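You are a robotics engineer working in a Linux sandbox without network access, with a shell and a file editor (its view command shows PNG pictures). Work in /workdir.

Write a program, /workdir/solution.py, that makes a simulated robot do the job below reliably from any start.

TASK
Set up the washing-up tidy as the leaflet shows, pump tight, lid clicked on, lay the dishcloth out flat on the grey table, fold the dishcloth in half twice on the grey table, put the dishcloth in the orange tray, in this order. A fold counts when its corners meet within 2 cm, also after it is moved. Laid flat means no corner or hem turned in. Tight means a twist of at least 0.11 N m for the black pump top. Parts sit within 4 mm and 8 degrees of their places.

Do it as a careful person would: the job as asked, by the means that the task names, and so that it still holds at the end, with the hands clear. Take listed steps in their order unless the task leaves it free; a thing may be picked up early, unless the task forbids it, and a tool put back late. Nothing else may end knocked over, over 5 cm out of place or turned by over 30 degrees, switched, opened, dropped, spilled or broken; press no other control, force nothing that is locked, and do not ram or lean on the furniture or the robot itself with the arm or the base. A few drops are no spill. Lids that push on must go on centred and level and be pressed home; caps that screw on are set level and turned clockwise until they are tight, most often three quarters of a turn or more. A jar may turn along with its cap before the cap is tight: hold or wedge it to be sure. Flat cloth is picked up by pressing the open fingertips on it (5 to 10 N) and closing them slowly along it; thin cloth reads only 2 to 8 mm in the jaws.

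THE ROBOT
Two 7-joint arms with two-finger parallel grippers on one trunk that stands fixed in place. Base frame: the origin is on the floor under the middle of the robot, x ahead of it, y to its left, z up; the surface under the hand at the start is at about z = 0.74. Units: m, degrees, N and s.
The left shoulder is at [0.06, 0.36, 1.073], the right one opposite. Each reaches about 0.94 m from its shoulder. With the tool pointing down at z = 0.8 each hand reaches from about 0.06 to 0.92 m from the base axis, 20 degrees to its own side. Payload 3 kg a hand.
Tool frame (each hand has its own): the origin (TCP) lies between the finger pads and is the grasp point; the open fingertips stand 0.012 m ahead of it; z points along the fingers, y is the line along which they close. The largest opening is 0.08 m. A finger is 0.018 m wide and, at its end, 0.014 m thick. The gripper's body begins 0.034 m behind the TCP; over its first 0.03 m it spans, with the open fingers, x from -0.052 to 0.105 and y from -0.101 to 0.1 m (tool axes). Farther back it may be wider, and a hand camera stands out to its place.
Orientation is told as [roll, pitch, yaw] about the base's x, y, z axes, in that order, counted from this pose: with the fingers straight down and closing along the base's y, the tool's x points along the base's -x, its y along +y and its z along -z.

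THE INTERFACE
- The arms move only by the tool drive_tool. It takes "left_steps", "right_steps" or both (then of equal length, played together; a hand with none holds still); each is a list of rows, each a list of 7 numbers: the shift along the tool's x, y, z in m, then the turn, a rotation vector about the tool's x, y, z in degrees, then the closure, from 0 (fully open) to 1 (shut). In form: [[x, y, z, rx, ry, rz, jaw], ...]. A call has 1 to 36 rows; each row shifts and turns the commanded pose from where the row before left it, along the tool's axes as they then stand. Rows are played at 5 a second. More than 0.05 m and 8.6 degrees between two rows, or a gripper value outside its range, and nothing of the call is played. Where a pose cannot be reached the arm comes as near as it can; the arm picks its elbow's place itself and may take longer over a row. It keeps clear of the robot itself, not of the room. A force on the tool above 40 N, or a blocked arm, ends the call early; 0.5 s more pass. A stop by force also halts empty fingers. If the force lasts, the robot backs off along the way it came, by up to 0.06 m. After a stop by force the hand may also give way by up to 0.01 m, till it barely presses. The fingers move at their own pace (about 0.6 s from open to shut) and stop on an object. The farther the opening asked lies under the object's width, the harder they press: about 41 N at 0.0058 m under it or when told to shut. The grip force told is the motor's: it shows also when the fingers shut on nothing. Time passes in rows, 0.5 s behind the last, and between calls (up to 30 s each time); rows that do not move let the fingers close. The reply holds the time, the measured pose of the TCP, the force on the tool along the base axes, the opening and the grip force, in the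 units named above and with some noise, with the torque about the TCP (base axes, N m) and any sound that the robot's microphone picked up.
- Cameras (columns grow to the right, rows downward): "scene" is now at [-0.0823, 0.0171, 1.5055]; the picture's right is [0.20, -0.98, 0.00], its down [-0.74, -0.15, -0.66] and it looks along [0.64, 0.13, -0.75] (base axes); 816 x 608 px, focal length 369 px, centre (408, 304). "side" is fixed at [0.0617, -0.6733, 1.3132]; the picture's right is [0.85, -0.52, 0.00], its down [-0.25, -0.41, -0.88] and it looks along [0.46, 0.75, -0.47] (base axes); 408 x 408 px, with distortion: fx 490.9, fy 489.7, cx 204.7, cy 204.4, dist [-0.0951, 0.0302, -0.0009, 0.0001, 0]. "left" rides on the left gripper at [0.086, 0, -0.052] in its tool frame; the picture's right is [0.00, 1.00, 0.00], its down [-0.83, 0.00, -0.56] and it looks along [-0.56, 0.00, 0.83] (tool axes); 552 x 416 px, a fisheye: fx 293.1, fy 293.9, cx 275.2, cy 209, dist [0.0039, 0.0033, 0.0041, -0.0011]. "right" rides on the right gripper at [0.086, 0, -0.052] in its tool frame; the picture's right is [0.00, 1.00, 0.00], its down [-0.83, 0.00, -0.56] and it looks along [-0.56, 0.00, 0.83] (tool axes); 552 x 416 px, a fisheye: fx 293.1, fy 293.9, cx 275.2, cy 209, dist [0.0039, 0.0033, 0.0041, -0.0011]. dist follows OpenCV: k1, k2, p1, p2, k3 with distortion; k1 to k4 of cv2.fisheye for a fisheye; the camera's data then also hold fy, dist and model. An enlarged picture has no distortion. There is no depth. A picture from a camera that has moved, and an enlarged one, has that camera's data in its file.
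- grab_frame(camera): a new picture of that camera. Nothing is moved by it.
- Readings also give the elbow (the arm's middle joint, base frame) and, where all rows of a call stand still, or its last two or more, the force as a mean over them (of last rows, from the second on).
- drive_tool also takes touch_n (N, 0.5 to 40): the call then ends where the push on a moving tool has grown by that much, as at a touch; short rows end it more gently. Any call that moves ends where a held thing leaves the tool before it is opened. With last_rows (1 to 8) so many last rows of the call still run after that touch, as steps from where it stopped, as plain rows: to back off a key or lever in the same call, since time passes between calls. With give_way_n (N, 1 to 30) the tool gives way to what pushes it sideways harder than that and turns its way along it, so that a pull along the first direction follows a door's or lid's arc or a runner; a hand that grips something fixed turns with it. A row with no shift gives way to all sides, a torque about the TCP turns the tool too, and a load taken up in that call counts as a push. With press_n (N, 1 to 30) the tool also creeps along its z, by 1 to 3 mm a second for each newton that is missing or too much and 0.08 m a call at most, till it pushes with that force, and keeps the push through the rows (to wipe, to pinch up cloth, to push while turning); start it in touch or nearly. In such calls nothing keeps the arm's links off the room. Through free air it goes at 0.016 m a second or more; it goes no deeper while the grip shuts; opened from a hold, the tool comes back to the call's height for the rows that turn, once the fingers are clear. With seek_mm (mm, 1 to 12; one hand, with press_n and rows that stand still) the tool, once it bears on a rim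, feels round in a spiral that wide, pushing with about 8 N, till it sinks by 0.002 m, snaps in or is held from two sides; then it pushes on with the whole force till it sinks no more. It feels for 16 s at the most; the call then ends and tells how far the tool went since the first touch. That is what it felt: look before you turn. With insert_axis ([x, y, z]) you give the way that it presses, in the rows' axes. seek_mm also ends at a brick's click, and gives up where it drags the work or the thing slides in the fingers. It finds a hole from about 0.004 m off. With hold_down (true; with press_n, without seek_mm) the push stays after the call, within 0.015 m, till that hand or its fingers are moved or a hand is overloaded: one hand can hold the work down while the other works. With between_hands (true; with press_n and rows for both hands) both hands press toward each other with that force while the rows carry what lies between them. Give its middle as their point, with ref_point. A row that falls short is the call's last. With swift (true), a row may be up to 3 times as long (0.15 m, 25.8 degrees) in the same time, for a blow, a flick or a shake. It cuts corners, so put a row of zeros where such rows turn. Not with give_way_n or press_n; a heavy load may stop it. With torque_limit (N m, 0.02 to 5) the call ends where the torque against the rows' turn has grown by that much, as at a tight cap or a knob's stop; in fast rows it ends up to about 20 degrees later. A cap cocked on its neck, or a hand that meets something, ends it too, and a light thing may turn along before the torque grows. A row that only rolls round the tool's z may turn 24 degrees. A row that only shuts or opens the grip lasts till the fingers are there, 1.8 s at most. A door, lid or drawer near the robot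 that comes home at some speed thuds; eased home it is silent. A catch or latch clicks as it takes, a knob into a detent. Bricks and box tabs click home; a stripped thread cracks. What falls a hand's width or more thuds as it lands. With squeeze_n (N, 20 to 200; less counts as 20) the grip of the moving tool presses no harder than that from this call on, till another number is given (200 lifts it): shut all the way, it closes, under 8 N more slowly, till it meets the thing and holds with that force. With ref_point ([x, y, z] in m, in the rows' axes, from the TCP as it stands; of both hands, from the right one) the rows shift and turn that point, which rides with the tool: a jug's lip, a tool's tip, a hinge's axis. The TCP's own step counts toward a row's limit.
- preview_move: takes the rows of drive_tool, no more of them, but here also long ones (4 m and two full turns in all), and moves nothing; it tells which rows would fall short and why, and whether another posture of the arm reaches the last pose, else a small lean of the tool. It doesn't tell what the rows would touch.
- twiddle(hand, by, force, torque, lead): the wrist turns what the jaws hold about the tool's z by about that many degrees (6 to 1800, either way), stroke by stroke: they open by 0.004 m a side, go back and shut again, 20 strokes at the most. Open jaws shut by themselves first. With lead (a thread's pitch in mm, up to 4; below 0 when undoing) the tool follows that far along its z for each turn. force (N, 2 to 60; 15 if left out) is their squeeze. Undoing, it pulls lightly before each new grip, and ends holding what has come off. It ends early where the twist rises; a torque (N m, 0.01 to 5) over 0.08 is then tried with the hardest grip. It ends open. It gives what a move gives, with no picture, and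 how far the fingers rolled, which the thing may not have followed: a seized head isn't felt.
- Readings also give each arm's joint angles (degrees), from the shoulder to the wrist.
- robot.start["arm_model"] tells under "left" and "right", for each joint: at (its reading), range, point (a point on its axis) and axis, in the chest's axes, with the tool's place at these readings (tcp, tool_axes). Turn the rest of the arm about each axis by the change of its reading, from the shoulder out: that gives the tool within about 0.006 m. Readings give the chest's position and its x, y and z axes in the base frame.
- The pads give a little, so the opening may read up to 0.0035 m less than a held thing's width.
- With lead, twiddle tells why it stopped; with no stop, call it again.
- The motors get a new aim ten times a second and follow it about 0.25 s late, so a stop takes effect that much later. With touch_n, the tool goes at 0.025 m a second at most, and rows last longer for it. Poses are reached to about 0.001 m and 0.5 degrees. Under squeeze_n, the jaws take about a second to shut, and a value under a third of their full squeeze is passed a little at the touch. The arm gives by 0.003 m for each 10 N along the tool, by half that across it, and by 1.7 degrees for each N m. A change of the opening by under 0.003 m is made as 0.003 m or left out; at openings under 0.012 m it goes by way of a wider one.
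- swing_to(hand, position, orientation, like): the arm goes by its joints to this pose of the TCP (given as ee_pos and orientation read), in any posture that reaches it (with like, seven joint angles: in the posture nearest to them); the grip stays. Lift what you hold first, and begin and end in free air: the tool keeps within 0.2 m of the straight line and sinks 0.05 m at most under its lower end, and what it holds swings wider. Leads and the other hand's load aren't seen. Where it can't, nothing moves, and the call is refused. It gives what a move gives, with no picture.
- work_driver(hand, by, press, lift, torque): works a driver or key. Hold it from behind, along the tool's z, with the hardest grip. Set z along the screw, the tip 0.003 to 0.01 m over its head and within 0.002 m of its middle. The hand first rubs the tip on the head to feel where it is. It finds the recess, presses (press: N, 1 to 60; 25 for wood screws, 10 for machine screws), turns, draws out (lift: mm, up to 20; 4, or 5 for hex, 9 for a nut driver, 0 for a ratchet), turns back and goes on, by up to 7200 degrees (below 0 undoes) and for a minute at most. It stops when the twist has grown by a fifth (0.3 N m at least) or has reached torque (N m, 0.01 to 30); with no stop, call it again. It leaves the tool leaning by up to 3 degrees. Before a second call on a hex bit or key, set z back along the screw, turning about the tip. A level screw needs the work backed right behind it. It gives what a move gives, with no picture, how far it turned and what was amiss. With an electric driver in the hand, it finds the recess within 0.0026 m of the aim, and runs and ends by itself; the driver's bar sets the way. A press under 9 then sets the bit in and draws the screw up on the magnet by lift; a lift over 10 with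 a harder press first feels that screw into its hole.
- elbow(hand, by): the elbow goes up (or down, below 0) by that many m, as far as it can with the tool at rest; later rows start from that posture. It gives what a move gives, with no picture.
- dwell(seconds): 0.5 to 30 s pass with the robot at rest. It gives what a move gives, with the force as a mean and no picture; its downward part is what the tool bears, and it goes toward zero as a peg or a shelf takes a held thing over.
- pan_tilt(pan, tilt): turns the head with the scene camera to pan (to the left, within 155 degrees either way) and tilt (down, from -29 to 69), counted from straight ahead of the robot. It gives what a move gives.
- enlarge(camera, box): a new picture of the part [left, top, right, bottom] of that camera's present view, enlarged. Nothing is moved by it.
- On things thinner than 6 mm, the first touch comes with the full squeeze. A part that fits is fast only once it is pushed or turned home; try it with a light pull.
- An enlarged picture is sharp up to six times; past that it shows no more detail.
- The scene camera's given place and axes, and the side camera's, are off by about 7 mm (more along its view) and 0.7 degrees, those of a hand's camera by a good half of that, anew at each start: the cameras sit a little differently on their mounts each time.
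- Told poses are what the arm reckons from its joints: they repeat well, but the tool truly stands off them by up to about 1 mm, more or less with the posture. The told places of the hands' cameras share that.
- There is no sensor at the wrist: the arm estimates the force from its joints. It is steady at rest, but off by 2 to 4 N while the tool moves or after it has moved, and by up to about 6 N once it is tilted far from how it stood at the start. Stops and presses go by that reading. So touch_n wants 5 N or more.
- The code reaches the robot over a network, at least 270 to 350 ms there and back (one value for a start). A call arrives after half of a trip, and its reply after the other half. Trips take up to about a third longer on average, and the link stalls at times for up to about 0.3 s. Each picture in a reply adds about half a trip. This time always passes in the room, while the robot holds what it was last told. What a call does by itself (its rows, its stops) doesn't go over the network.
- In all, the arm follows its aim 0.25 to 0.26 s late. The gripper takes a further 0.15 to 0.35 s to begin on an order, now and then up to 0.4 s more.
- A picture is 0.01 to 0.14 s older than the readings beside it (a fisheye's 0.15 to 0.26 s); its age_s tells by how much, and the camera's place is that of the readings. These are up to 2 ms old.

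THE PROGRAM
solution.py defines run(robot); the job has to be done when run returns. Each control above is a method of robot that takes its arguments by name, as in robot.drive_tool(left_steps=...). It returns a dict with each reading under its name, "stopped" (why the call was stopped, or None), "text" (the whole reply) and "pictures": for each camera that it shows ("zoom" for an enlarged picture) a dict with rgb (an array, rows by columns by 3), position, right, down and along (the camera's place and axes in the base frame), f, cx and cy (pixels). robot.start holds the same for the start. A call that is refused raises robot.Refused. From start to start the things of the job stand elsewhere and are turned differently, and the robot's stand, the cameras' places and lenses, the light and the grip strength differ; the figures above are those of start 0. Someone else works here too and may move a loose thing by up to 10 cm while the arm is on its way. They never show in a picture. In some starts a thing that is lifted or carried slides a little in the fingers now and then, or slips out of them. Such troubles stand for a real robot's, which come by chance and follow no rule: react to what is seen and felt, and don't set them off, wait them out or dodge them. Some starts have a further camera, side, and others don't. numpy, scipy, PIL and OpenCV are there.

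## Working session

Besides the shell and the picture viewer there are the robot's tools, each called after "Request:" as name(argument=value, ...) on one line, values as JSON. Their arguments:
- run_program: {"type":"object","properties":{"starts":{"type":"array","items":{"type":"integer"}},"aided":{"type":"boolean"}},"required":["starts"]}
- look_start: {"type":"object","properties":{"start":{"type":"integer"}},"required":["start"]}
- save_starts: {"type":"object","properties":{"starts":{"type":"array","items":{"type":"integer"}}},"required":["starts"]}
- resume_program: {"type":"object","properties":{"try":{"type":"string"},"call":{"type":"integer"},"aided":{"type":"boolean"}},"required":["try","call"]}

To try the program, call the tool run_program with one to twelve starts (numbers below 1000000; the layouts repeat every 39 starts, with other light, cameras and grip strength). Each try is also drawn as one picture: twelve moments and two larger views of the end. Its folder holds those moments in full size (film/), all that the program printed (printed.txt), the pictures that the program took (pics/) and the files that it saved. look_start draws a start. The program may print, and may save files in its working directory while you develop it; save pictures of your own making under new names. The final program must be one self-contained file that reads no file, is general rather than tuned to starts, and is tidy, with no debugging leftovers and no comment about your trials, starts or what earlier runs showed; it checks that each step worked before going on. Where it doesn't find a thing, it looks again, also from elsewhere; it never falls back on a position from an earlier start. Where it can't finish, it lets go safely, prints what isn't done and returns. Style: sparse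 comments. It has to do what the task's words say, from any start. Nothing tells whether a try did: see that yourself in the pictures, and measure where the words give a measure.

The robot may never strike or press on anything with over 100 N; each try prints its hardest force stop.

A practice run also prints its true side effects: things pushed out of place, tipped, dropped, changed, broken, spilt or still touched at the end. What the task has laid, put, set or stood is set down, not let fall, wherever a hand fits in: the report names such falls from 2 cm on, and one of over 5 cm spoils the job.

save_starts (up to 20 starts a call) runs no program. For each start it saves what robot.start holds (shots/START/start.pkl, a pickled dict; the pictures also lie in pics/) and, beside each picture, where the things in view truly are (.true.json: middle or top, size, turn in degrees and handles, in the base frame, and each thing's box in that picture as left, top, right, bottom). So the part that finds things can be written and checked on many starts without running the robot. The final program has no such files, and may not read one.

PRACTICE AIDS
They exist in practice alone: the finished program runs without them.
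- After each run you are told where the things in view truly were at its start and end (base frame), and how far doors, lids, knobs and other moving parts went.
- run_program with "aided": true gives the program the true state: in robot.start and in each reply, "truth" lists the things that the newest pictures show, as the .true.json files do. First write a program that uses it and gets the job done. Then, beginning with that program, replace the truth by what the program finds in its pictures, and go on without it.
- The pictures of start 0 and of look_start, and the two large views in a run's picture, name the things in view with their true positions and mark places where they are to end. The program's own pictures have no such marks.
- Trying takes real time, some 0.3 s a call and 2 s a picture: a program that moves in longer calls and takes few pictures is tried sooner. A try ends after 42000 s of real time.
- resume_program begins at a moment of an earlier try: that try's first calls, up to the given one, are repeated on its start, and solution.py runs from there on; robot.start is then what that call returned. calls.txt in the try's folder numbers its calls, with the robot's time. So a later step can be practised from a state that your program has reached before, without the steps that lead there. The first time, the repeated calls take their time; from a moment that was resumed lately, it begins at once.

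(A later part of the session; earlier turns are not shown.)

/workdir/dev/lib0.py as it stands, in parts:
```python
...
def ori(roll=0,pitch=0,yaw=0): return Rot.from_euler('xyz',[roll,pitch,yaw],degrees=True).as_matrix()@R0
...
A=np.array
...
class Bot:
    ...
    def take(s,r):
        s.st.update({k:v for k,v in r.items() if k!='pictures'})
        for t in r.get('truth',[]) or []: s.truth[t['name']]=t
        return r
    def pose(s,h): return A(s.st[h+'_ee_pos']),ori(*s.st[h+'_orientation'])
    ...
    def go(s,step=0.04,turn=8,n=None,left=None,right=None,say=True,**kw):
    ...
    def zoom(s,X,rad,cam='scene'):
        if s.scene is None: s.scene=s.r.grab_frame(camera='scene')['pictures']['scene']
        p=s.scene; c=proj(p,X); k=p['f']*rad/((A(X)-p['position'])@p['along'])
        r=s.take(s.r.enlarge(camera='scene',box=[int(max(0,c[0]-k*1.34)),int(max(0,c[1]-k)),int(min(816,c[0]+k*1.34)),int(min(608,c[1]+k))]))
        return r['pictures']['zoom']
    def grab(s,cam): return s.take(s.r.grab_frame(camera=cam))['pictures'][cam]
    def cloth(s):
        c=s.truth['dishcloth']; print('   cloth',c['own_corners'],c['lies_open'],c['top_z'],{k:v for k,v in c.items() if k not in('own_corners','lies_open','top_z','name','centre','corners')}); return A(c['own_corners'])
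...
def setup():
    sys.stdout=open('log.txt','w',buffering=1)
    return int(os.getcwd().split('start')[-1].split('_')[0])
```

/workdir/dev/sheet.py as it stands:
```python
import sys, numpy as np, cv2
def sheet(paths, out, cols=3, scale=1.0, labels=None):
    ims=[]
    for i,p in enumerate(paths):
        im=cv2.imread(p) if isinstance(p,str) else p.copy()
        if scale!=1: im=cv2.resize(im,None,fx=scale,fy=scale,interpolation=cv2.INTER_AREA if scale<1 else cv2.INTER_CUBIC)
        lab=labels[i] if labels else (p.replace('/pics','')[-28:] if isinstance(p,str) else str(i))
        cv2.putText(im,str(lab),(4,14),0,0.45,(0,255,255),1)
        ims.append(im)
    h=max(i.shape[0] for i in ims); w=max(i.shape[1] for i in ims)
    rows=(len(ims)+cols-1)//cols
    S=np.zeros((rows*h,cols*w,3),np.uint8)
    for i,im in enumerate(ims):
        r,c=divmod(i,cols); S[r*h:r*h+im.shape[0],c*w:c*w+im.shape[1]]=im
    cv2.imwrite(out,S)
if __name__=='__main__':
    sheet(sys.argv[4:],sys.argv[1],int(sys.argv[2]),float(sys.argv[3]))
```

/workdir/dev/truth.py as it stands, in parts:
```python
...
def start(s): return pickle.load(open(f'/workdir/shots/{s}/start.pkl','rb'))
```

View /workdir/dev/v/a.png

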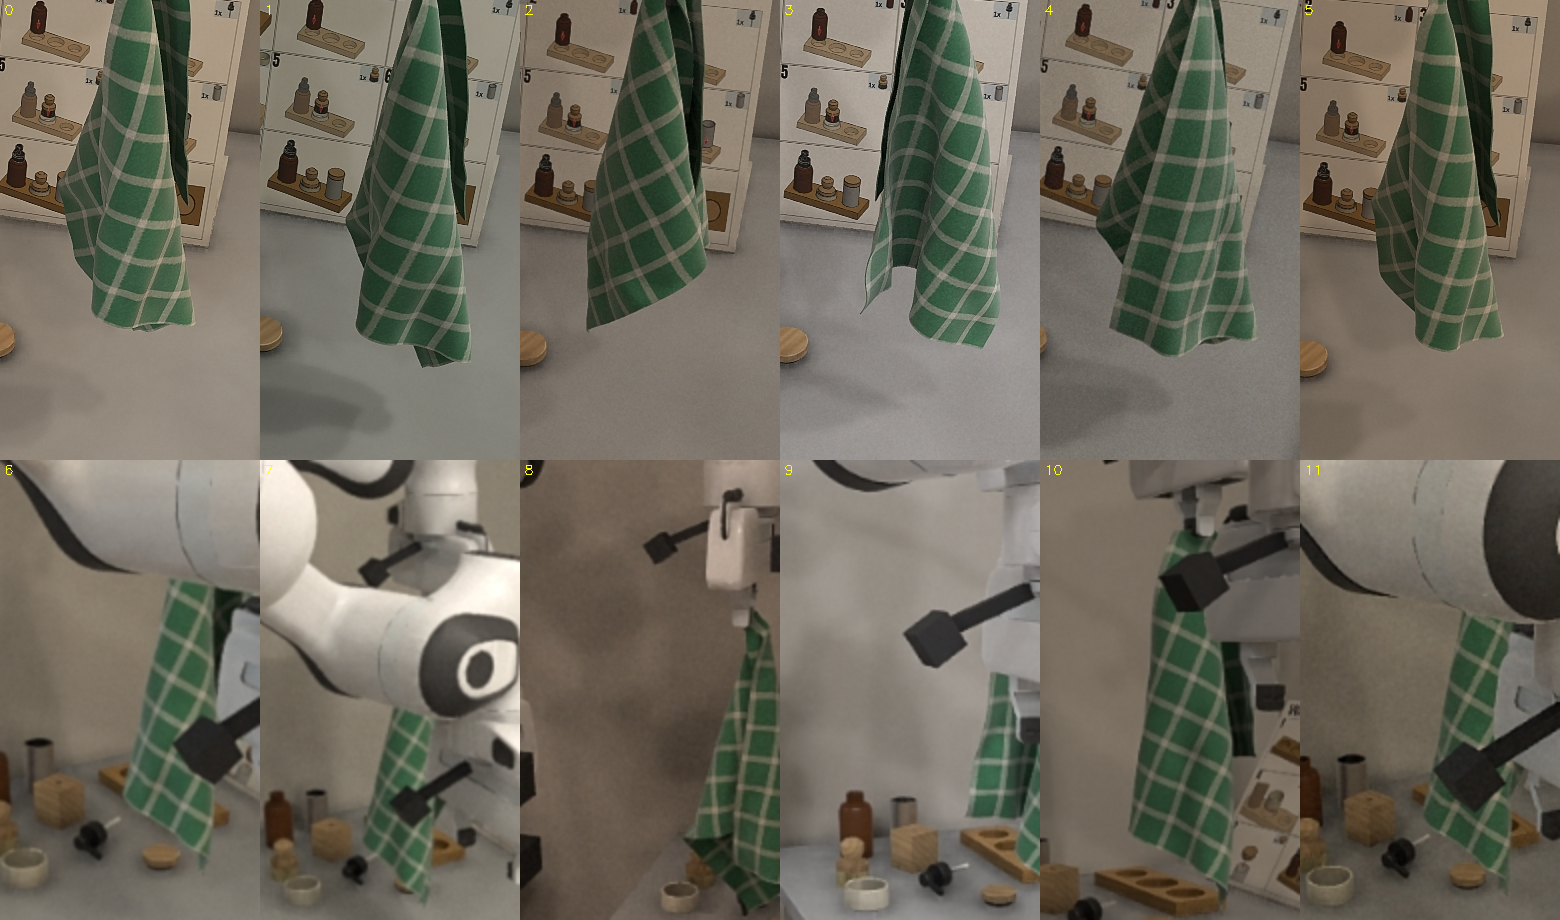

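View /workdir/dev/v/b.png

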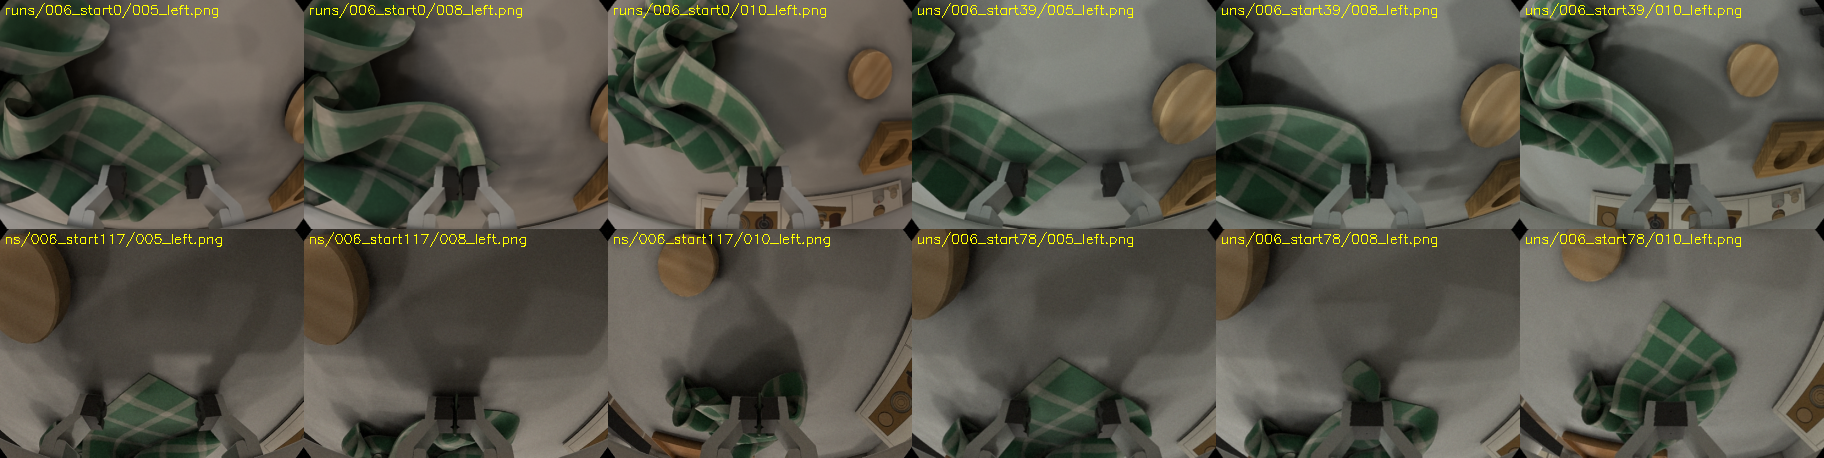

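```bash
cd /workdir; cat >> dev/lib0.py <<'E'
def project(p,X):
    d=np.asarray(X,float)-p['position']; x=d@p['right']; y=d@p['down']; z=d@p['along']
    if p.get('model')=='fisheye':
        r=np.hypot(x,y)+1e-12; t=np.arctan2(r,z); k=p['dist']; t2=t*t
        s=t*(1+t2*(k[0]+t2*(k[1]+t2*(k[2]+t2*k[3]))))/r
    else: s=1/np.maximum(z,1e-6)
    return np.stack([p['cx']+p['f']*x*s,p['cy']+p.get('fy',p['f'])*y*s],-1)
def topview(p,c,half,res=0.001,z=0.742):
    n=int(round(2*half/res)); g=(np.arange(n)-n/2+0.5)*res
    X=np.stack(np.broadcast_arrays(c[0]-g[:,None],c[1]-g[None,:],z),-1)
    uv=project(p,X).astype(np.float32)
    return cv2.remap(np.ascontiguousarray(p['rgb']),uv[...,0],uv[...,1],cv2.INTER_LINEAR),X
def green(im):
    f=cv2.GaussianBlur(im.astype(np.float32),(0,0),1)+4
    m=(f[...,1]/np.maximum(f[...,0],f[...,2])>1.15).astype(np.uint8)
    return cv2.morphologyEx(m,cv2.MORPH_CLOSE,cv2.getStructuringElement(cv2.MORPH_ELLIPSE,(15,15)))
def yawof(d): return np.degrees(np.arctan2(d[1],d[0]))
def wrap(a,p=360): return (a+p/2)%p-p/2
E
cat > solution.py <<'E'
import sys; sys.path.insert(0,'/workdir/dev')
from lib0 import *
N=[0]
def look(b):
    b.go(left=[([0.35,0.4,1.0],ori(),0.4)],right=[([0.35,-0.35,1.0],ori(),0.4)],say=False)
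    p=b.zoom([0.55,0.05,0.74],0.23); C=b.cloth()
    im,X=topview(p,[0.55,0.05],0.3); m=green(im); N[0]+=1
    cv2.imwrite('top%d.png'%N[0],im[...,::-1])
    D=[]
    for c in C:
        w=(m>0)&(np.linalg.norm(X[...,:2]-c[:2],axis=-1)<0.04)
        d=X[w].mean(0)-c if w.any() else C.mean(0)-c; d[2]=0; D.append(d/np.linalg.norm(d))
    return C,D
def pinch(b,**hs):
    w={}
    for h,(c,d) in hs.items():
        q=c+d*0.02; y=wrap(yawof(d)-90-(20 if h=='right' else -20),180)+(20 if h=='right' else -20); w[h]=(q,ori(0,0,y))
    b.go(**{h:[([q[0],q[1],0.85],R,0.4),([q[0],q[1],0.76],R,0.4),([q[0],q[1],0.753],R,0.4)] for h,(q,R) in w.items()},n=[1,1,3])
    b.go(**{h:[(None,None,0.4),(None,None,1)] for h in w},n=[3,1],press_n=7)
def release(b,*hs):
    b.go(**{h:[(None,None,0.45),(b.pose(h)[0]+[0,0,0.08],None,0.45)] for h in hs},n=[3,3])
def two(b,C,D,i,j,L,sgn,depth,rot):
    if C[i][1]<C[j][1]: i,j=j,i
    pinch(b,left=(C[i],D[i]),right=(C[j],D[j]))
    x0=0.7 if sgn<0 else 0.36; z=0.74+depth+0.04
    Rl,Rr=(ori(),ori()) if rot is None else (ori(0,0,rot),ori(0,0,-rot))
    b.go(left=[(b.pose('left')[0]+[0,0,0.1],None,1),([x0,0.05+L/2-0.04,z],Rl,1)],right=[(b.pose('right')[0]+[0,0,0.1],None,1),([x0,0.05-L/2+0.04,z],Rr,1)],step=0.03)
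    for k in range(5):
        e=0.04-0.008*(k+1)
        b.go(left=[([x0,0.05+L/2-e,z],Rl,1)],right=[([x0,0.05-L/2+e,z],Rr,1)],n=1)
        if abs(b.st['left_ft_force'][1]-b.st['right_ft_force'][1])>9: break
    e+=0.006
    b.zoom([x0,0.05,z-0.12],0.22); b.cloth()
    x1=x0+sgn*(depth+0.03)
    path=[(x0+sgn*0.03,z-0.06),(x0+sgn*depth*0.6,0.74+depth*0.42),(x1-sgn*0.02,0.78),(x1,0.757)]
    b.go(left=[([x,0.05+L/2-e,zz],Rl,1) for x,zz in path],right=[([x,0.05-L/2+e,zz],Rr,1) for x,zz in path],step=0.025)
    release(b,'left','right')
def run(robot):
    S=setup(); b=Bot(robot); k=S//39
    C,D=look(b)
    pinch(b,left=(C[3],D[3]))
    p=b.pose('left')[0]; R=b.pose('left')[1]
    if k%2==0:
        b.go(left=[(p+[0,0,0.2],R,1),([0.62,-0.08,1.16],ori(),1),([0.6,-0.04,1.08],ori(),1),([0.45,0.12,0.9],ori(0,0,30),1),([0.35,0.21,0.76],ori(0,0,40),1)],step=0.03)
    else:
        b.go(left=[(p+[0,0,0.2],R,1),([0.36,-0.1,1.16],ori(),1),([0.4,-0.06,1.08],ori(),1),([0.55,0.07,0.9],ori(0,0,-30),1),([0.68,0.17,0.76],ori(0,0,-45),1)],step=0.03)
    release(b,'left')
    C,D=look(b)
    two(b,C,D,3,1,0.37,-1,0.2,None)
    C,D=look(b)
    a=3 if C[3][1]>C[1][1] else 1
    two(b,C,D,a,2 if a==3 else 0,0.235,[-1,1][k%2],0.3,[None,None,40,-40][k%4])
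    C,D=look(b)
E
```

```text
(no output)
```

Request:
run_program(starts=[11,50,89,128], aided=true)

```text
start 11: the program ran to its end; ended at 74 s after 31 calls; force stops 5, the hardest at 169 N; side effects: pressed on wallx- with the arm or base; picture: runs/007_start11/film.png
truly, at the start (base frame, m): tidy base middle [0.609, 0.369, 0.751], turned -91.0 degrees; brown soap bottle middle [0.507, 0.394, 0.789], turned -85.0 degrees; brush dish middle [0.416, 0.358, 0.754], turned -128.0 degrees; steel tin middle [0.421, 0.494, 0.777], turned 167.0 degrees; round pot brush middle [0.406, 0.275, 0.772], turned -96.0 degrees; black pump top middle [0.715, 0.353, 0.754], turned -38.0 degrees; wooden tin lid middle [0.334, 0.202, 0.748], turned -119.0 degrees; dishcloth middle [0.558, 0.041, 0.758], its own corners [[0.535, 0.049, 0.741], [0.5, 0.018, 0.761], [0.539, -0.05, 0.741], [0.661, 0.136, 0.741]], 29% lying open; grey table top [0.648, 0.09, 0.74], turned -90.0 degrees; tray top [0.512, -0.226, 0.744], turned -94.0 degrees; orange tray middle [0.512, -0.226, 0.751], turned -94.0 degrees; pump block middle [0.523, 0.269, 0.768], turned -87.0 degrees
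truly, at the end (base frame, m): tidy base middle [0.609, 0.369, 0.751], turned -91.0 degrees; brown soap bottle middle [0.507, 0.394, 0.789], turned -85.0 degrees; brush dish middle [0.416, 0.358, 0.754], turned -128.0 degrees; steel tin middle [0.421, 0.494, 0.777], turned 167.0 degrees; round pot brush middle [0.406, 0.275, 0.772], turned -96.0 degrees; black pump top middle [0.715, 0.353, 0.754], turned -38.0 degrees; wooden tin lid middle [0.327, 0.21, 0.748], turned -125.0 degrees; dishcloth middle [0.604, 0.178, 0.751], its own corners [[0.562, 0.175, 0.741], [0.609, 0.028, 0.741], [0.61, 0.181, 0.743], [0.503, 0.224, 0.761]], 42% lying open; grey table top [0.648, 0.09, 0.74], turned -90.0 degrees; tray top [0.512, -0.226, 0.744], turned -94.0 degrees; tidy leaflet middle [0.871, 0.299, 0.873], turned -90.0 degrees; pump block middle [0.524, 0.289, 0.768], turned -93.0 degrees; orange tray middle [0.512, -0.226, 0.751], turned -94.0 degrees

start 50: the program ran to its end; ended at 88 s after 34 calls; force stops 5, the hardest at 62 N; side effects: none; picture: runs/007_start50/film.png
truly, at the start (base frame, m): tidy base middle [0.609, 0.369, 0.751], turned -91.0 degrees; brown soap bottle middle [0.507, 0.394, 0.789], turned -85.0 degrees; brush dish middle [0.416, 0.358, 0.754], turned -128.0 degrees; steel tin middle [0.421, 0.494, 0.777], turned 167.0 degrees; round pot brush middle [0.406, 0.275, 0.772], turned -96.0 degrees; black pump top middle [0.715, 0.353, 0.754], turned -38.0 degrees; wooden tin lid middle [0.334, 0.202, 0.748], turned -119.0 degrees; dishcloth middle [0.558, 0.041, 0.758], its own corners [[0.535, 0.049, 0.741], [0.5, 0.018, 0.761], [0.539, -0.049, 0.741], [0.661, 0.136, 0.741]], 29% lying open; grey table top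 [0.648, 0.09, 0.74], turned -90.0 degrees; tray top [0.512, -0.226, 0.744], turned -94.0 degrees; pump block middle [0.523, 0.269, 0.768], turned -87.0 degrees; orange tray middle [0.512, -0.226, 0.751], turned -94.0 degrees
truly, at the end (base frame, m): tidy base middle [0.609, 0.369, 0.751], turned -91.0 degrees; brown soap bottle middle [0.507, 0.394, 0.789], turned -85.0 degrees; brush dish middle [0.416, 0.358, 0.754], turned -128.0 degrees; steel tin middle [0.421, 0.494, 0.777], turned 167.0 degrees; round pot brush middle [0.46, 0.293, 0.772], turned -96.0 degrees; black pump top middle [0.715, 0.353, 0.754], turned -38.0 degrees; wooden tin lid middle [0.334, 0.202, 0.748], turned -119.0 degrees; dishcloth middle [0.56, 0.071, 0.742], its own corners [[0.402, 0.214, 0.741], [0.397, -0.045, 0.742], [0.711, -0.061, 0.748], [0.695, 0.166, 0.741]], 94% lying open; grey table top [0.648, 0.09, 0.74], turned -90.0 degrees; tray top [0.512, -0.226, 0.744], turned -94.0 degrees; pump block middle [0.525, 0.299, 0.768], turned -96.0 degrees; orange tray middle [0.512, -0.226, 0.751], turned -94.0 degrees

start 89: the program ran to its end; ended at 77 s after 35 calls; force stops 9, the hardest at 98 N; side effects: none; picture: runs/007_start89/film.png
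truly, at the start (base frame, m): tidy base middle [0.609, 0.369, 0.751], turned -91.0 degrees; brown soap bottle middle [0.507, 0.394, 0.789], turned -85.0 degrees; brush dish middle [0.416, 0.358, 0.754], turned -128.0 degrees; steel tin middle [0.421, 0.494, 0.777], turned 167.0 degrees; round pot brush middle [0.406, 0.275, 0.772], turned -96.0 degrees; black pump top middle [0.715, 0.353, 0.754], turned -38.0 degrees; wooden tin lid middle [0.334, 0.202, 0.748], turned -119.0 degrees; dishcloth middle [0.558, 0.041, 0.758], its own corners [[0.535, 0.049, 0.741], [0.5, 0.018, 0.761], [0.539, -0.049, 0.741], [0.661, 0.136, 0.741]], 29% lying open; grey table top [0.648, 0.09, 0.74], turned -90.0 degrees; tray top [0.512, -0.226, 0.744], turned -94.0 degrees; pump block middle [0.523, 0.269, 0.768], turned -87.0 degrees; orange tray middle [0.512, -0.226, 0.751], turned -94.0 degrees
truly, at the end (base frame, m): tidy base middle [0.609, 0.369, 0.751], turned -91.0 degrees; brown soap bottle middle [0.507, 0.394, 0.789], turned -85.0 degrees; brush dish middle [0.416, 0.358, 0.754], turned -128.0 degrees; steel tin middle [0.421, 0.494, 0.777], turned 167.0 degrees; round pot brush middle [0.406, 0.275, 0.772], turned -96.0 degrees; black pump top middle [0.715, 0.353, 0.754], turned -38.0 degrees; wooden tin lid middle [0.326, 0.21, 0.748], turned -123.0 degrees; dishcloth middle [0.566, -0.114, 0.759], its own corners [[0.664, -0.124, 0.741], [0.516, -0.139, 0.788], [0.707, -0.086, 0.784], [0.476, -0.019, 0.741]], 32% lying open; grey table top [0.648, 0.09, 0.74], turned -90.0 degrees; tray top [0.512, -0.227, 0.744], turned -94.0 degrees; pump block middle [0.526, 0.291, 0.768], turned -93.0 degrees; orange tray middle [0.512, -0.227, 0.751], turned -94.0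 degrees

start 128: the program ran to its end; ended at 90 s after 32 calls; force stops 1, the hardest at 50 N; side effects: none; picture: runs/007_start128/film.png
truly, at the start (base frame, m): tidy base middle [0.609, 0.369, 0.751], turned -91.0 degrees; brown soap bottle middle [0.507, 0.394, 0.789], turned -85.0 degrees; brush dish middle [0.416, 0.358, 0.754], turned -128.0 degrees; steel tin middle [0.421, 0.494, 0.777], turned 167.0 degrees; round pot brush middle [0.406, 0.275, 0.772], turned -96.0 degrees; black pump top middle [0.715, 0.353, 0.754], turned -38.0 degrees; wooden tin lid middle [0.334, 0.202, 0.748], turned -119.0 degrees; dishcloth middle [0.558, 0.041, 0.758], its own corners [[0.535, 0.049, 0.741], [0.5, 0.018, 0.761], [0.539, -0.05, 0.741], [0.661, 0.136, 0.741]], 29% lying open; grey table top [0.648, 0.09, 0.74], turned -90.0 degrees; tray top [0.512, -0.226, 0.744], turned -94.0 degrees; orange tray middle [0.512, -0.226, 0.751], turned -94.0 degrees; pump block middle [0.523, 0.269, 0.768], turned -87.0 degrees
truly, at the end (base frame, m): tidy base middle [0.609, 0.369, 0.751], turned -91.0 degrees; brown soap bottle middle [0.507, 0.394, 0.789], turned -85.0 degrees; brush dish middle [0.416, 0.358, 0.754], turned -128.0 degrees; steel tin middle [0.421, 0.494, 0.777], turned 167.0 degrees; round pot brush middle [0.406, 0.275, 0.772], turned -96.0 degrees; black pump top middle [0.715, 0.353, 0.754], turned -38.0 degrees; wooden tin lid middle [0.334, 0.202, 0.748], turned -119.0 degrees; dishcloth middle [0.579, 0.081, 0.743], its own corners [[0.411, 0.074, 0.744], [0.439, -0.048, 0.751], [0.762, -0.009, 0.741], [0.711, 0.141, 0.75]], 74% lying open; grey table top [0.648, 0.09, 0.74], turned -90.0 degrees; tray top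 [0.512, -0.226, 0.744], turned -94.0 degrees; pump block middle [0.485, 0.284, 0.768], turned -86.0 degrees; orange tray middle [0.512, -0.226, 0.751], turned -94.0 degrees
```

```bash
cd /workdir; cat runs/007_start11/log.txt | sed -e "s/'T', \[[^]]*\], //g" -e 's/{.*}//' -e "s/[(),']//g" | cut -c1-220; python3 dev/sheet.py dev/v/a.png 4 0.75 runs/007_start{11,50,89,128}/top*.png
```

```text
   cloth [[0.535 0.049 0.741] [0.5 0.018 0.761] [0.539 -0.05 0.741] [0.661 0.136 0.741]] 0.29 0.811 
t 7.6 29s l [0.6497 0.1201 0.7541] [-0.2 -0.1 -35.3] F [-0.4 1.5 0.1] gap 0.048 0.0  
t 10.4 72s l [0.6502 0.1194 0.7536] [-0.2 -0.3 -35.5] F [-0.6 1.3 6.6] gap 0.0025 33.4  
t 18.5 217s l [0.3774 0.185 0.797] [0.0 -0.1 37.1] F [0.8 0.7 0.3] gap 0.0023 32.9  
t 20.0 239s l [0.3555 0.2063 0.7695] [-0.3 0.1 39.8] F [0.3 0.9 -0.6] gap 0.0023 33.2 stopped in row 2 left hand: the force on the tool passed its limit at 169 N the readings are from after the stop; the commanded pose i
t 22.9 266s l [0.3556 0.2063 0.8491] [-0.1 0.0 39.8] F [-0.1 1.1 -1.0] gap 0.0441 0.1  
   cloth [[0.489 0.027 0.741] [0.615 -0.039 0.741] [0.502 0.038 0.758] [0.344 0.221 0.756]] 0.53 0.778 
t 29.8 289s l [0.3605 0.2086 0.769] [0.8 -0.3 49.7] F [1.5 -0.1 2.4] gap 0.0471 0.1 r [0.6017 -0.0235 0.7678] [-0.1 0.3 41.1] F [1.0 1.1 -1.1] gap 0.048 0.1 stopped in row 16 left hand: the force on the tool passed its l
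t 32.3 316s l [0.3608 0.2087 0.769] [0.7 -0.3 49.6] F [0.4 0.3 6.7] gap 0.002 33.3 r [0.6023 -0.0235 0.7587] [-0.1 0.2 41.1] F [0.0 0.5 1.1] gap 0.0 25.4  
t 36.4 354s l [0.6994 0.1953 0.9794] [-0.2 -0.1 0.1] F [-0.4 0.5 -0.7] gap 0.002 33.6 r [0.6989 -0.0953 0.9797] [-0.1 0.0 -0.3] F [-0.3 -0.2 0.3] gap 0.0 25.6  
t 37.6 364s l [0.6991 0.203 0.9801] [0.2 -0.2 0.2] F [0.4 -1.0 -0.3] gap 0.002 33.3 r [0.7002 -0.1029 0.9809] [-0.1 -0.1 0.3] F [-1.8 0.5 0.7] gap 0.0 25.8  
t 38.7 373s l [0.7009 0.2112 0.9795] [-0.2 0.2 -0.3] F [0.1 -0.5 -0.2] gap 0.002 32.5 r [0.7 -0.1106 0.9799] [-0.1 -0.1 -0.2] F [1.3 0.4 -1.4] gap 0.0 25.6  
t 39.8 382s l [0.6998 0.2189 0.981] [-0.2 0.1 -0.3] F [0.0 -0.8 0.2] gap 0.002 32.8 r [0.6997 -0.119 0.9795] [0.4 0.0 -0.1] F [-0.8 1.6 -0.3] gap 0.0 25.3  
t 40.8 391s l [0.7003 0.2269 0.9792] [0.4 -0.3 0.3] F [-0.5 -0.4 0.5] gap 0.002 32.8 r [0.701 -0.1271 0.98] [-0.1 0.0 0.4] F [0.7 0.1 -0.4] gap 0.0 26.2  
t 42.0 400s l [0.6993 0.2344 0.9802] [-0.1 0.1 -0.2] F [-0.7 0.5 0.0] gap 0.002 32.8 r [0.6996 -0.1345 0.9799] [-0.1 -0.1 -0.2] F [0.7 1.6 -0.3] gap 0.0 25.0  
   cloth [[0.59 0.177 0.741] [0.605 0.029 0.741] [0.634 0.182 0.754] [0.693 0.235 0.96]] 0.4 0.973 
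t 46.2 452s l [0.5114 0.2285 0.7905] [0.0 0.0 0.5] F [0.2 0.5 0.3] gap 0.002 32.8 r [0.5074 -0.1285 0.7903] [-0.1 0.3 -0.1] F [-0.2 1.4 1.3] gap 0.0 25.6 stopped in row 15 left hand: the force on the tool passed its limi
t 49.1 472s l [0.5108 0.2292 0.87] [0.0 0.0 0.6] F [1.0 -0.3 -1.8] gap 0.0439 0.0 r [0.5087 -0.129 0.8706] [-0.2 0.3 -0.1] F [-0.1 1.4 -1.1] gap 0.0439 0.0  
   cloth [[0.562 0.175 0.741] [0.609 0.028 0.741] [0.61 0.181 0.743] [0.503 0.224 0.761]] 0.42 0.789 
t 55.5 489s l [0.3513 0.4013 0.9994] [0.2 0.0 0.1] F [0.0 -0.7 0.7] gap 0.0471 0.1 r [0.3496 -0.35 0.9998] [-0.1 0.0 -0.1] F [1.5 0.6 0.4] gap 0.0471 0.1 stopped in row 1 left hand: the arm was blocked forearm on somethi
t 58.0 494s l [0.3515 0.401 0.9901] [0.2 0.0 0.1] F [-0.3 -0.1 0.9] gap 0.0 22.4 r [0.3495 -0.35 0.9877] [-0.1 0.0 -0.1] F [-0.3 1.1 1.1] gap 0.0 23.3  
t 64.4 509s l [0.707 0.1495 1.0771] [-3.9 0.8 1.7] F [-0.1 1.3 -0.6] gap 0.01 0.1 r [0.7072 -0.0484 1.0779] [4.2 0.1 -1.6] F [0.8 1.5 -1.6] gap 0.0 23.2 stopped in row 20 left hand: the force on the tool passed its limit
t 65.5 512s l [0.7035 0.1489 1.081] [-3.4 -0.1 1.2] F [1.1 30.0 -1.6] gap 0.0 0.1 r [0.7051 -0.0491 1.0833] [2.9 -0.6 -0.7] F [0.3 -28.2 1.3] gap 0.0 23.3  
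   cloth [[0.562 0.175 0.741] [0.609 0.028 0.741] [0.61 0.181 0.743] [0.503 0.224 0.761]] 0.42 0.789 
t 69.8 522s l [0.6963 0.1332 1.0748] [-8.5 0.0 0.9] F [4.3 14.4 -3.9] gap 0.0 0.0 r [0.705 -0.0564 1.0801] [4.7 -0.5 -0.5] F [-4.1 -12.2 2.1] gap 0.0 23.5 stopped in row 3 left hand: the force on the tool passed its limi
t 72.2 529s l [0.6934 0.1299 1.0773] [-9.3 0.4 1.0] F [1.0 1.9 -0.6] gap 0.0035 3.0 r [0.7055 -0.0581 1.0828] [5.9 -0.8 -0.2] F [0.2 0.2 0.0] gap 0.015 0.1 stopped in row 1 left hand: the arm was blocked hand on the othe
   cloth [[0.562 0.175 0.741] [0.609 0.028 0.741] [0.61 0.181 0.743] [0.503 0.224 0.761]] 0.42 0.789 
```

View /workdir/dev/v/a.png

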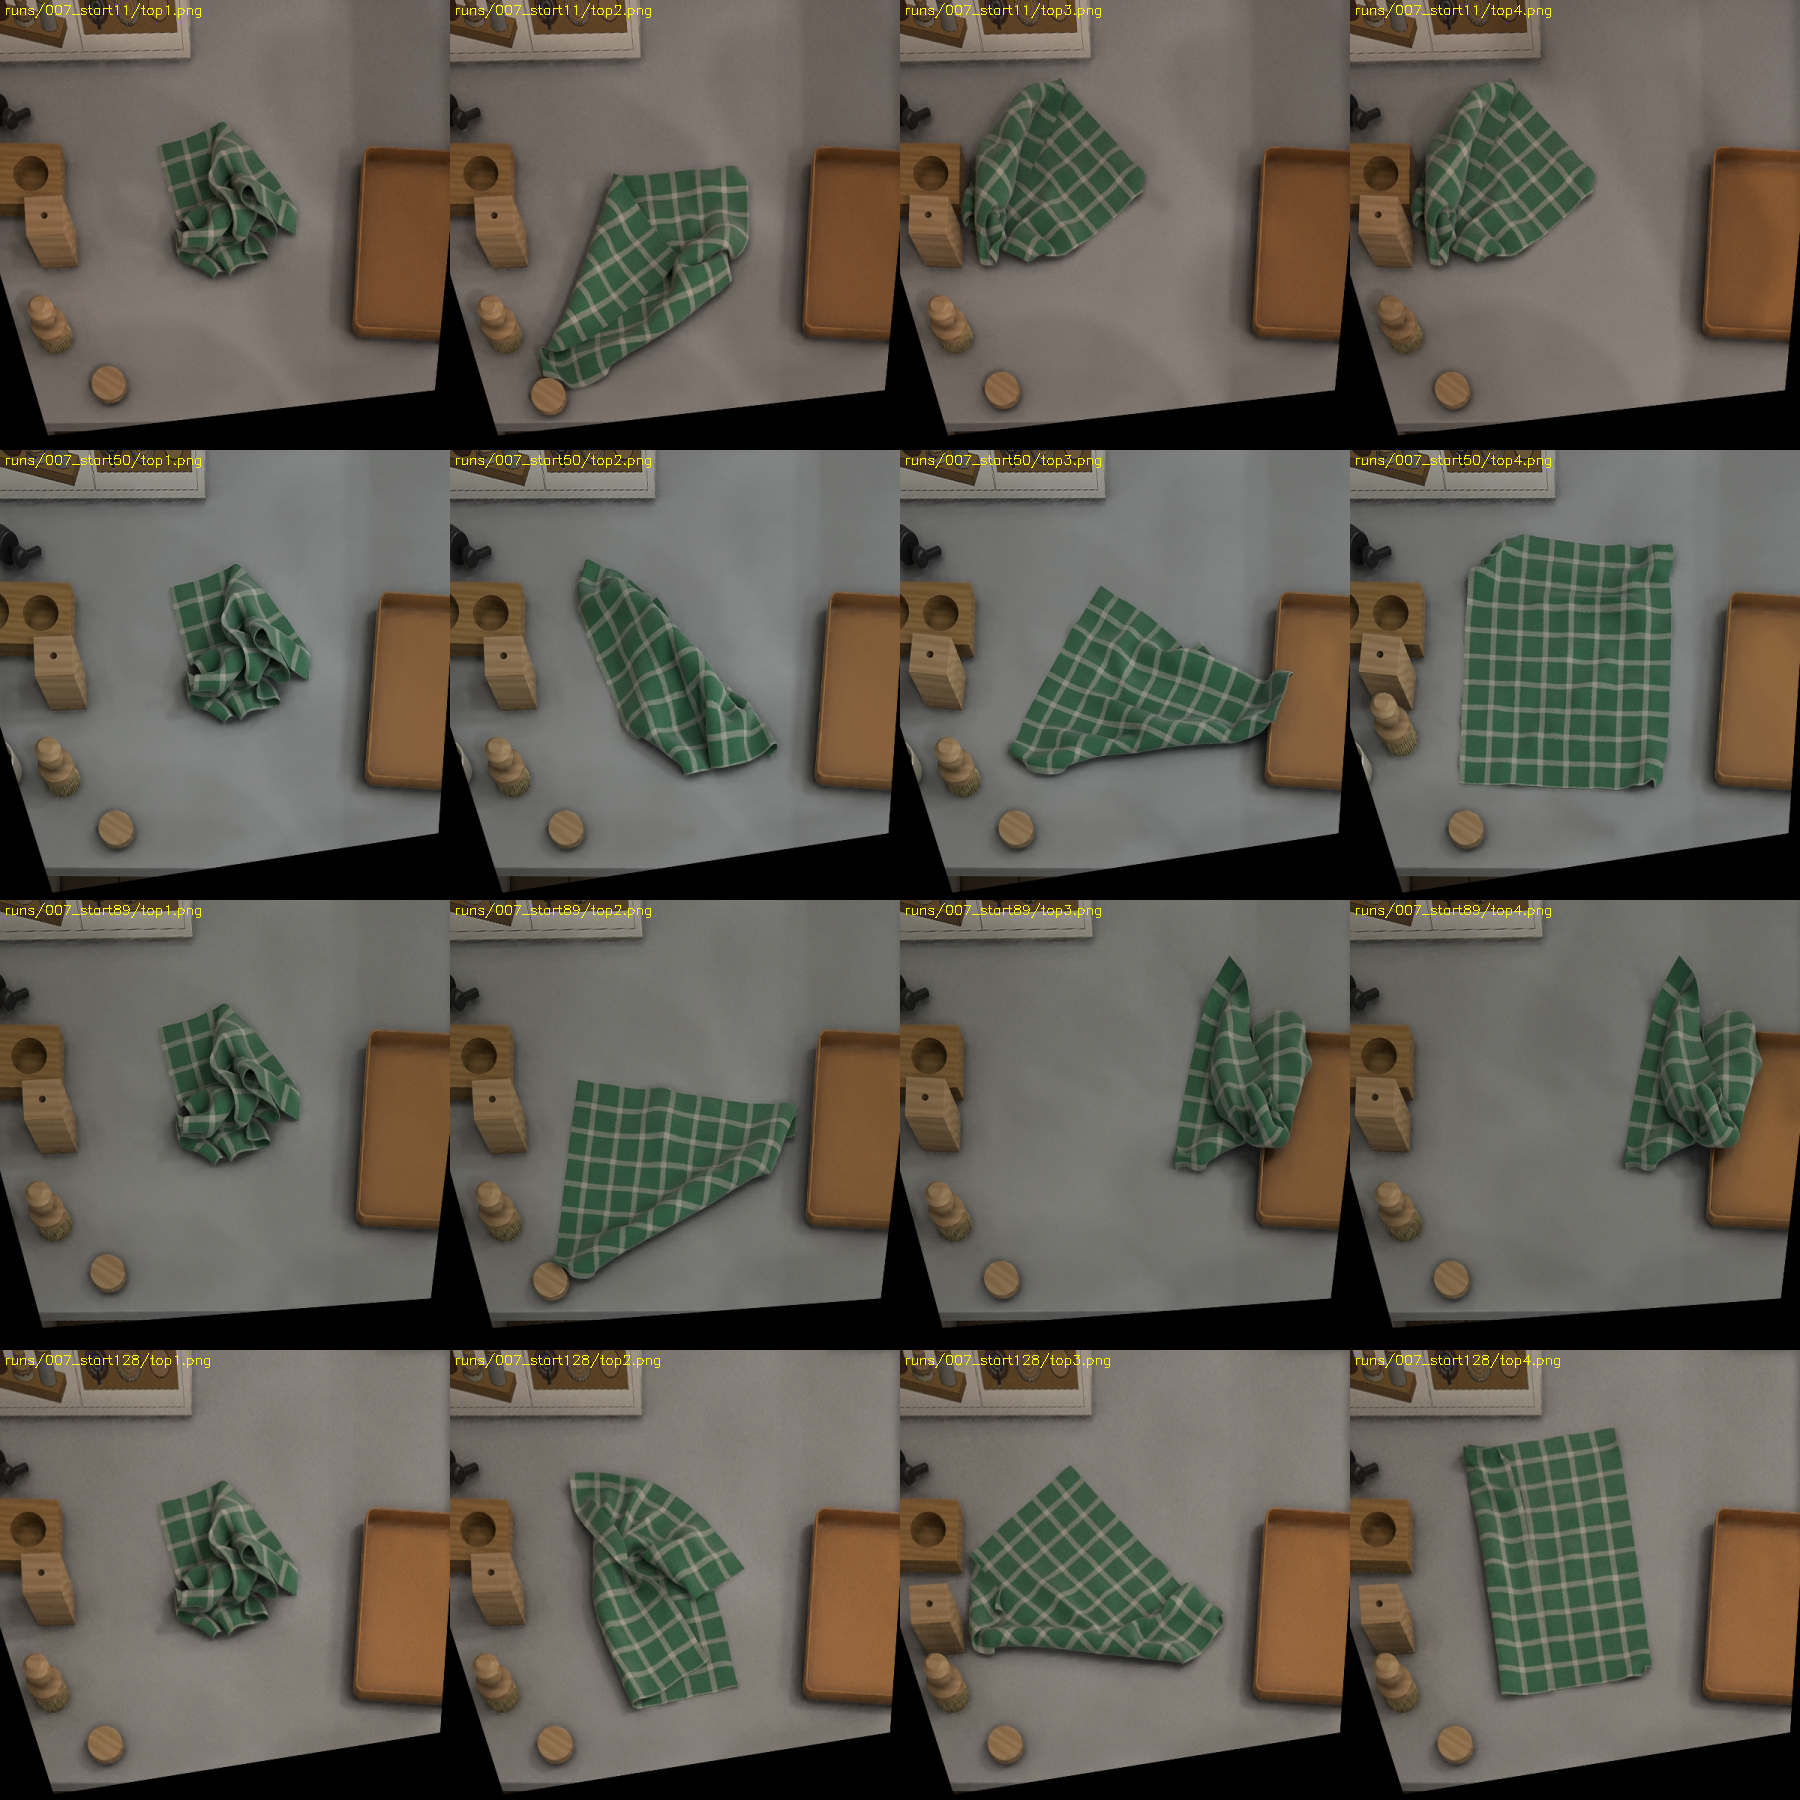

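```bash
cd /workdir; cat >> dev/lib0.py <<'E'
class Rec:
    def __init__(s,r): s._r=r; s.start=r.start; s.Refused=r.Refused; s.log=[('start',{},{k:v for k,v in r.start.items() if k!='pictures'})]
    def __getattr__(s,n):
        f=getattr(s._r,n)
        def g(**kw):
            r=f(**kw); s.log.append((n,kw,{k:v for k,v in r.items() if k!='pictures'})); pickle.dump(s.log,open('rec.pkl','wb')); return r
        return g
CAM=A([0.086,0,-0.052]); AL=A([-0.56,0,0.83])
def campose(target,dist,yaw,el):
    R=ori(0,34-el,yaw); c=A(target)-dist*(R@AL); return c-R@CAM,R
def hzoom(b,h,X,rad):
    p,R=b.pose(h); cam={'position':p+R@CAM,'right':R[:,1],'down':R@A([-0.828,0,-0.561]),'along':R@A([-0.561,0,0.828]),'f':293.,'cx':275.,'cy':209.,'model':'fisheye','dist':[0,0,0,0]}
    c=project(cam,X); k=293*rad/np.linalg.norm(A(X)-cam['position'])
    return b.take(b.r.enlarge(camera=h,box=[int(max(0,c[0]-k)),int(max(0,c[1]-k)),int(min(552,c[0]+k)),int(min(416,c[1]+k))]))['pictures']['zoom']
E
cat > solution.py <<'E'
import sys; sys.path.insert(0,'/workdir/dev')
from lib0 import *
def run(robot):
    S=setup(); b=Bot(Rec(robot)); T=dict(b.truth)
    def view(X,d,yaw,el,rad):
        p,R=campose(X,d,yaw,el); b.go(left=[(p,R,0)]); b.go(left=[(None,None,0)],say=False); print(b.st['left_joint angles'],b.st['left_elbow']); hzoom(b,'left',X,rad)
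    b.go(right=[([0.45,-0.25,1.05],None,None)])
    if S==3:
        for n,rad in(('black pump top',0.06),('tidy base',0.12),('brown soap bottle',0.06),('round pot brush',0.045),('brush dish',0.04),('wooden tin lid',0.04),('steel tin',0.05)):
            X=T[n]['centre']
            for yaw,el in ((20,0),(0,55)):
                if X[0]<0.45 and el>0: yaw=80; el=50
                if X[0]<0.45 and el==0: yaw=80 if X[1]>0.4 else 20
                view(X,0.27,yaw,el,rad)
    else:
        X=A(T['black pump top']['centre'])+[0,0,0.01]
        for yaw,el in ((0,0),(0,60),(80,60),(45,62)): view(X,0.27,yaw,el,0.06)
        b.go(left=[([0.5,0.3,1.05],ori(),0)],right=[([0.5,-0.12,1.1],ori(0,-45,90),0)])
        hzoom(b,'right',[0.5,0.3,1.13],0.2)
        b.go(left=[([0.5,0.3,1.05],ori(0,0,-90),0)])
        hzoom(b,'right',[0.5,0.3,1.13],0.2)
        b.go(left=[([0.5,0.3,1.05],ori(0,0,90),0)])
        b.go(left=[([0.5,0.49,1.05],None,0)]); print(b.st['left_joint angles'],b.st['left_elbow'])
        b.go(left=[([0.5,0.6,1.05],None,0)],step=0.004,touch_n=6); print(b.st['left_joint angles'],b.st['left_elbow'])
        b.grab('scene'); b.grab('right')
        b.go(left=[([0.5,0.4,1.05],None,0)])
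        b.go(left=[([0.5,0.4,1.05],ori(),0)])
        b.go(left=[([0.5,0.55,1.05],None,0)],step=0.004,touch_n=6); print(b.st['left_joint angles'],b.st['left_elbow'])
        b.go(left=[([0.5,0.4,1.05],None,0)])
E
```

```text
(no output)
```

Request:
run_program(starts=[3,15], aided=true)

```text
start 3: the program ran to its end; ended at 65 s after 43 calls; force stops 1, the hardest at 50 N; side effects: none; picture: runs/008_start3/film.png
truly, at the start (base frame, m): tidy base middle [0.598, 0.44, 0.751], turned -4.0 degrees; brown soap bottle middle [0.401, 0.389, 0.789], turned -25.0 degrees; brush dish middle [0.36, 0.129, 0.754], turned 49.0 degrees; steel tin middle [0.612, 0.201, 0.777], turned -81.0 degrees; round pot brush middle [0.424, 0.495, 0.772], turned -159.0 degrees; black pump top middle [0.602, 0.292, 0.754], turned -131.0 degrees; wooden tin lid middle [0.448, 0.202, 0.748], turned 20.0 degrees; dishcloth middle [0.54, 0.022, 0.759], its own corners [[0.514, 0.025, 0.741], [0.48, -0.049, 0.75], [0.543, -0.064, 0.743], [0.619, 0.145, 0.741]], 29% lying open; grey table top [0.648, 0.09, 0.74], turned -90.0 degrees; tray top [0.506, -0.174, 0.744], turned -80.0 degrees; pump block middle [0.511, 0.35, 0.768], turned -91.0 degrees; orange tray middle [0.506, -0.174, 0.751], turned -80.0 degrees; tidy leaflet middle [0.84, 0.24, 0.873], turned -90.0 degrees
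truly, at the end (base frame, m): tidy base middle [0.598, 0.44, 0.751], turned -4.0 degrees; brown soap bottle middle [0.401, 0.389, 0.789], turned -25.0 degrees; brush dish middle [0.36, 0.129, 0.754], turned 49.0 degrees; steel tin middle [0.612, 0.201, 0.777], turned -81.0 degrees; round pot brush middle [0.424, 0.495, 0.772], turned -159.0 degrees; black pump top middle [0.602, 0.292, 0.754], turned -131.0 degrees; wooden tin lid middle [0.448, 0.202, 0.748], turned 20.0 degrees; dishcloth middle [0.54, 0.022, 0.759], its own corners [[0.514, 0.025, 0.741], [0.48, -0.049, 0.75], [0.543, -0.064, 0.743], [0.619, 0.145, 0.741]], 29% lying open; grey table top [0.648, 0.09, 0.74], turned -90.0 degrees; tray top [0.506, -0.174, 0.744], turned -80.0 degrees; pump block middle [0.511, 0.35, 0.768], turned -91.0 degrees; orange tray middle [0.506, -0.174, 0.751], turned -80.0 degrees; tidy leaflet middle [0.84, 0.24, 0.873], turned -90.0 degrees

start 15: the program ran to its end; ended at 47 s after 29 calls; force stops 0; side effects: none; picture: runs/008_start15/film.png
truly, at the start (base frame, m): tidy base middle [0.658, 0.422, 0.751], turned 93.0 degrees; brown soap bottle middle [0.677, 0.209, 0.789], turned 122.0 degrees; brush dish middle [0.359, 0.453, 0.754], turned -62.0 degrees; steel tin middle [0.353, 0.243, 0.777], turned -118.0 degrees; round pot brush middle [0.458, 0.33, 0.772], turned 173.0 degrees; black pump top middle [0.531, 0.362, 0.791], turned -72.0 degrees; wooden tin lid middle [0.568, 0.229, 0.748], turned -129.0 degrees; dishcloth middle [0.588, -0.006, 0.758], its own corners [[0.544, 0.007, 0.741], [0.516, -0.059, 0.758], [0.601, -0.106, 0.745], [0.689, 0.097, 0.741]], 32% lying open; grey table top [0.648, 0.09, 0.74], turned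 -90.0 degrees; tray top [0.559, -0.179, 0.744], turned -90.0 degrees; pump block middle [0.54, 0.365, 0.768], turned -72.0 degrees; orange tray middle [0.559, -0.179, 0.751], turned -90.0 degrees
truly, at the end (base frame, m): tidy base middle [0.658, 0.422, 0.751], turned 93.0 degrees; brown soap bottle middle [0.677, 0.209, 0.789], turned 122.0 degrees; brush dish middle [0.359, 0.453, 0.754], turned -62.0 degrees; steel tin middle [0.353, 0.243, 0.777], turned -118.0 degrees; round pot brush middle [0.458, 0.33, 0.772], turned 173.0 degrees; black pump top middle [0.531, 0.362, 0.791], turned -72.0 degrees; wooden tin lid middle [0.568, 0.229, 0.748], turned -129.0 degrees; dishcloth middle [0.588, -0.006, 0.758], its own corners [[0.544, 0.007, 0.741], [0.516, -0.059, 0.758], [0.601, -0.106, 0.745], [0.689, 0.097, 0.741]], 32% lying open; grey table top [0.648, 0.09, 0.74], turned -90.0 degrees; tray top [0.559, -0.179, 0.744], turned -90.0 degrees; pump block middle [0.54, 0.365, 0.768], turned -72.0 degrees; orange tray middle [0.559, -0.179, 0.751], turned -90.0 degrees; tidy leaflet middle [0.862, 0.232, 0.873], turned -93.0 degrees
```

```bash
cd /workdir; cat > dev/lg.sh <<'E'
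#!/bin/bash
cat "$@" | sed -e "s/'T', \[[^]]*\], //g" -e 's/{.*}//' -e "s/[(),']//g" | cut -c1-${W:-200}
E
chmod +x dev/lg.sh; dev/lg.sh runs/008_start15/log.txt | tail -14; grep -c stopped runs/008_start3/log.txt; python3 dev/sheet.py dev/v/a.png 5 0.7 runs/008_start3/pics/*zoom.png;  python3 dev/sheet.py dev/v/b.png 3 1 runs/008_start15/pics/*zoom.png
```

```text
t 26.8 63s l [0.4998 0.2999 1.0503] [-0.2 -0.1 -90.2] F [-0.4 0.3 -0.5] gap 0.0801 0.1  
t 31.3 74s l [0.5002 0.2982 1.0504] [-0.7 -0.3 149.0] F [1.1 0.0 -0.5] gap 0.0801 0.0  
t 32.4 77s l [0.5013 0.3072 1.0501] [-1.0 -0.6 149.6] F [-0.7 -0.3 0.6] gap 0.0801 0.0  
[162.9 17.7 -156.6 139.5 6.9 57.1 -208.9] [0.0471 0.322 1.3968]
t 34.2 82s l [0.5021 0.3208 1.0496] [-1.4 -0.9 150.1] F [-1.9 -0.9 -1.1] gap 0.0801 0.1  
t 36.0 86s l [0.5029 0.335 1.0485] [-1.7 -1.2 151.1] F [-0.1 0.3 0.3] gap 0.0801 0.0  
t 38.0 89s l [0.5023 0.3427 1.0487] [-2.2 -1.5 151.6] F [0.9 -0.9 0.7] gap 0.0801 0.0  
[161.6 17.4 -159.3 139.8 4.1 57.0 -209.3] [0.0491 0.326 1.3978]
t 40.2 97s l [0.5029 0.3506 1.049] [-2.6 -1.8 152.1] F [0.9 -1.4 0.7] gap 0.0801 0.0  
t 42.0 101s l [0.504 0.3497 1.049] [-3.0 -2.1 151.6] F [0.6 0.0 0.4] gap 0.0801 0.0  
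t 44.2 107s l [0.505 0.3694 1.0482] [-3.8 -2.7 152.6] F [0.1 -1.7 0.0] gap 0.0801 0.1  
t 45.9 111s l [0.5054 0.3789 1.0484] [-4.1 -2.9 153.1] F [-0.5 -1.9 0.4] gap 0.0801 0.1  
[160.7 16.4 -162.1 139.2 -0.1 57.0 -209.1] [0.0549 0.3311 1.3979]
t 46.9 114s l [0.5032 0.3873 1.0482] [-4.5 -3.2 153.7] F [1.5 -0.4 0.4] gap 0.0801 0.2  
2
```

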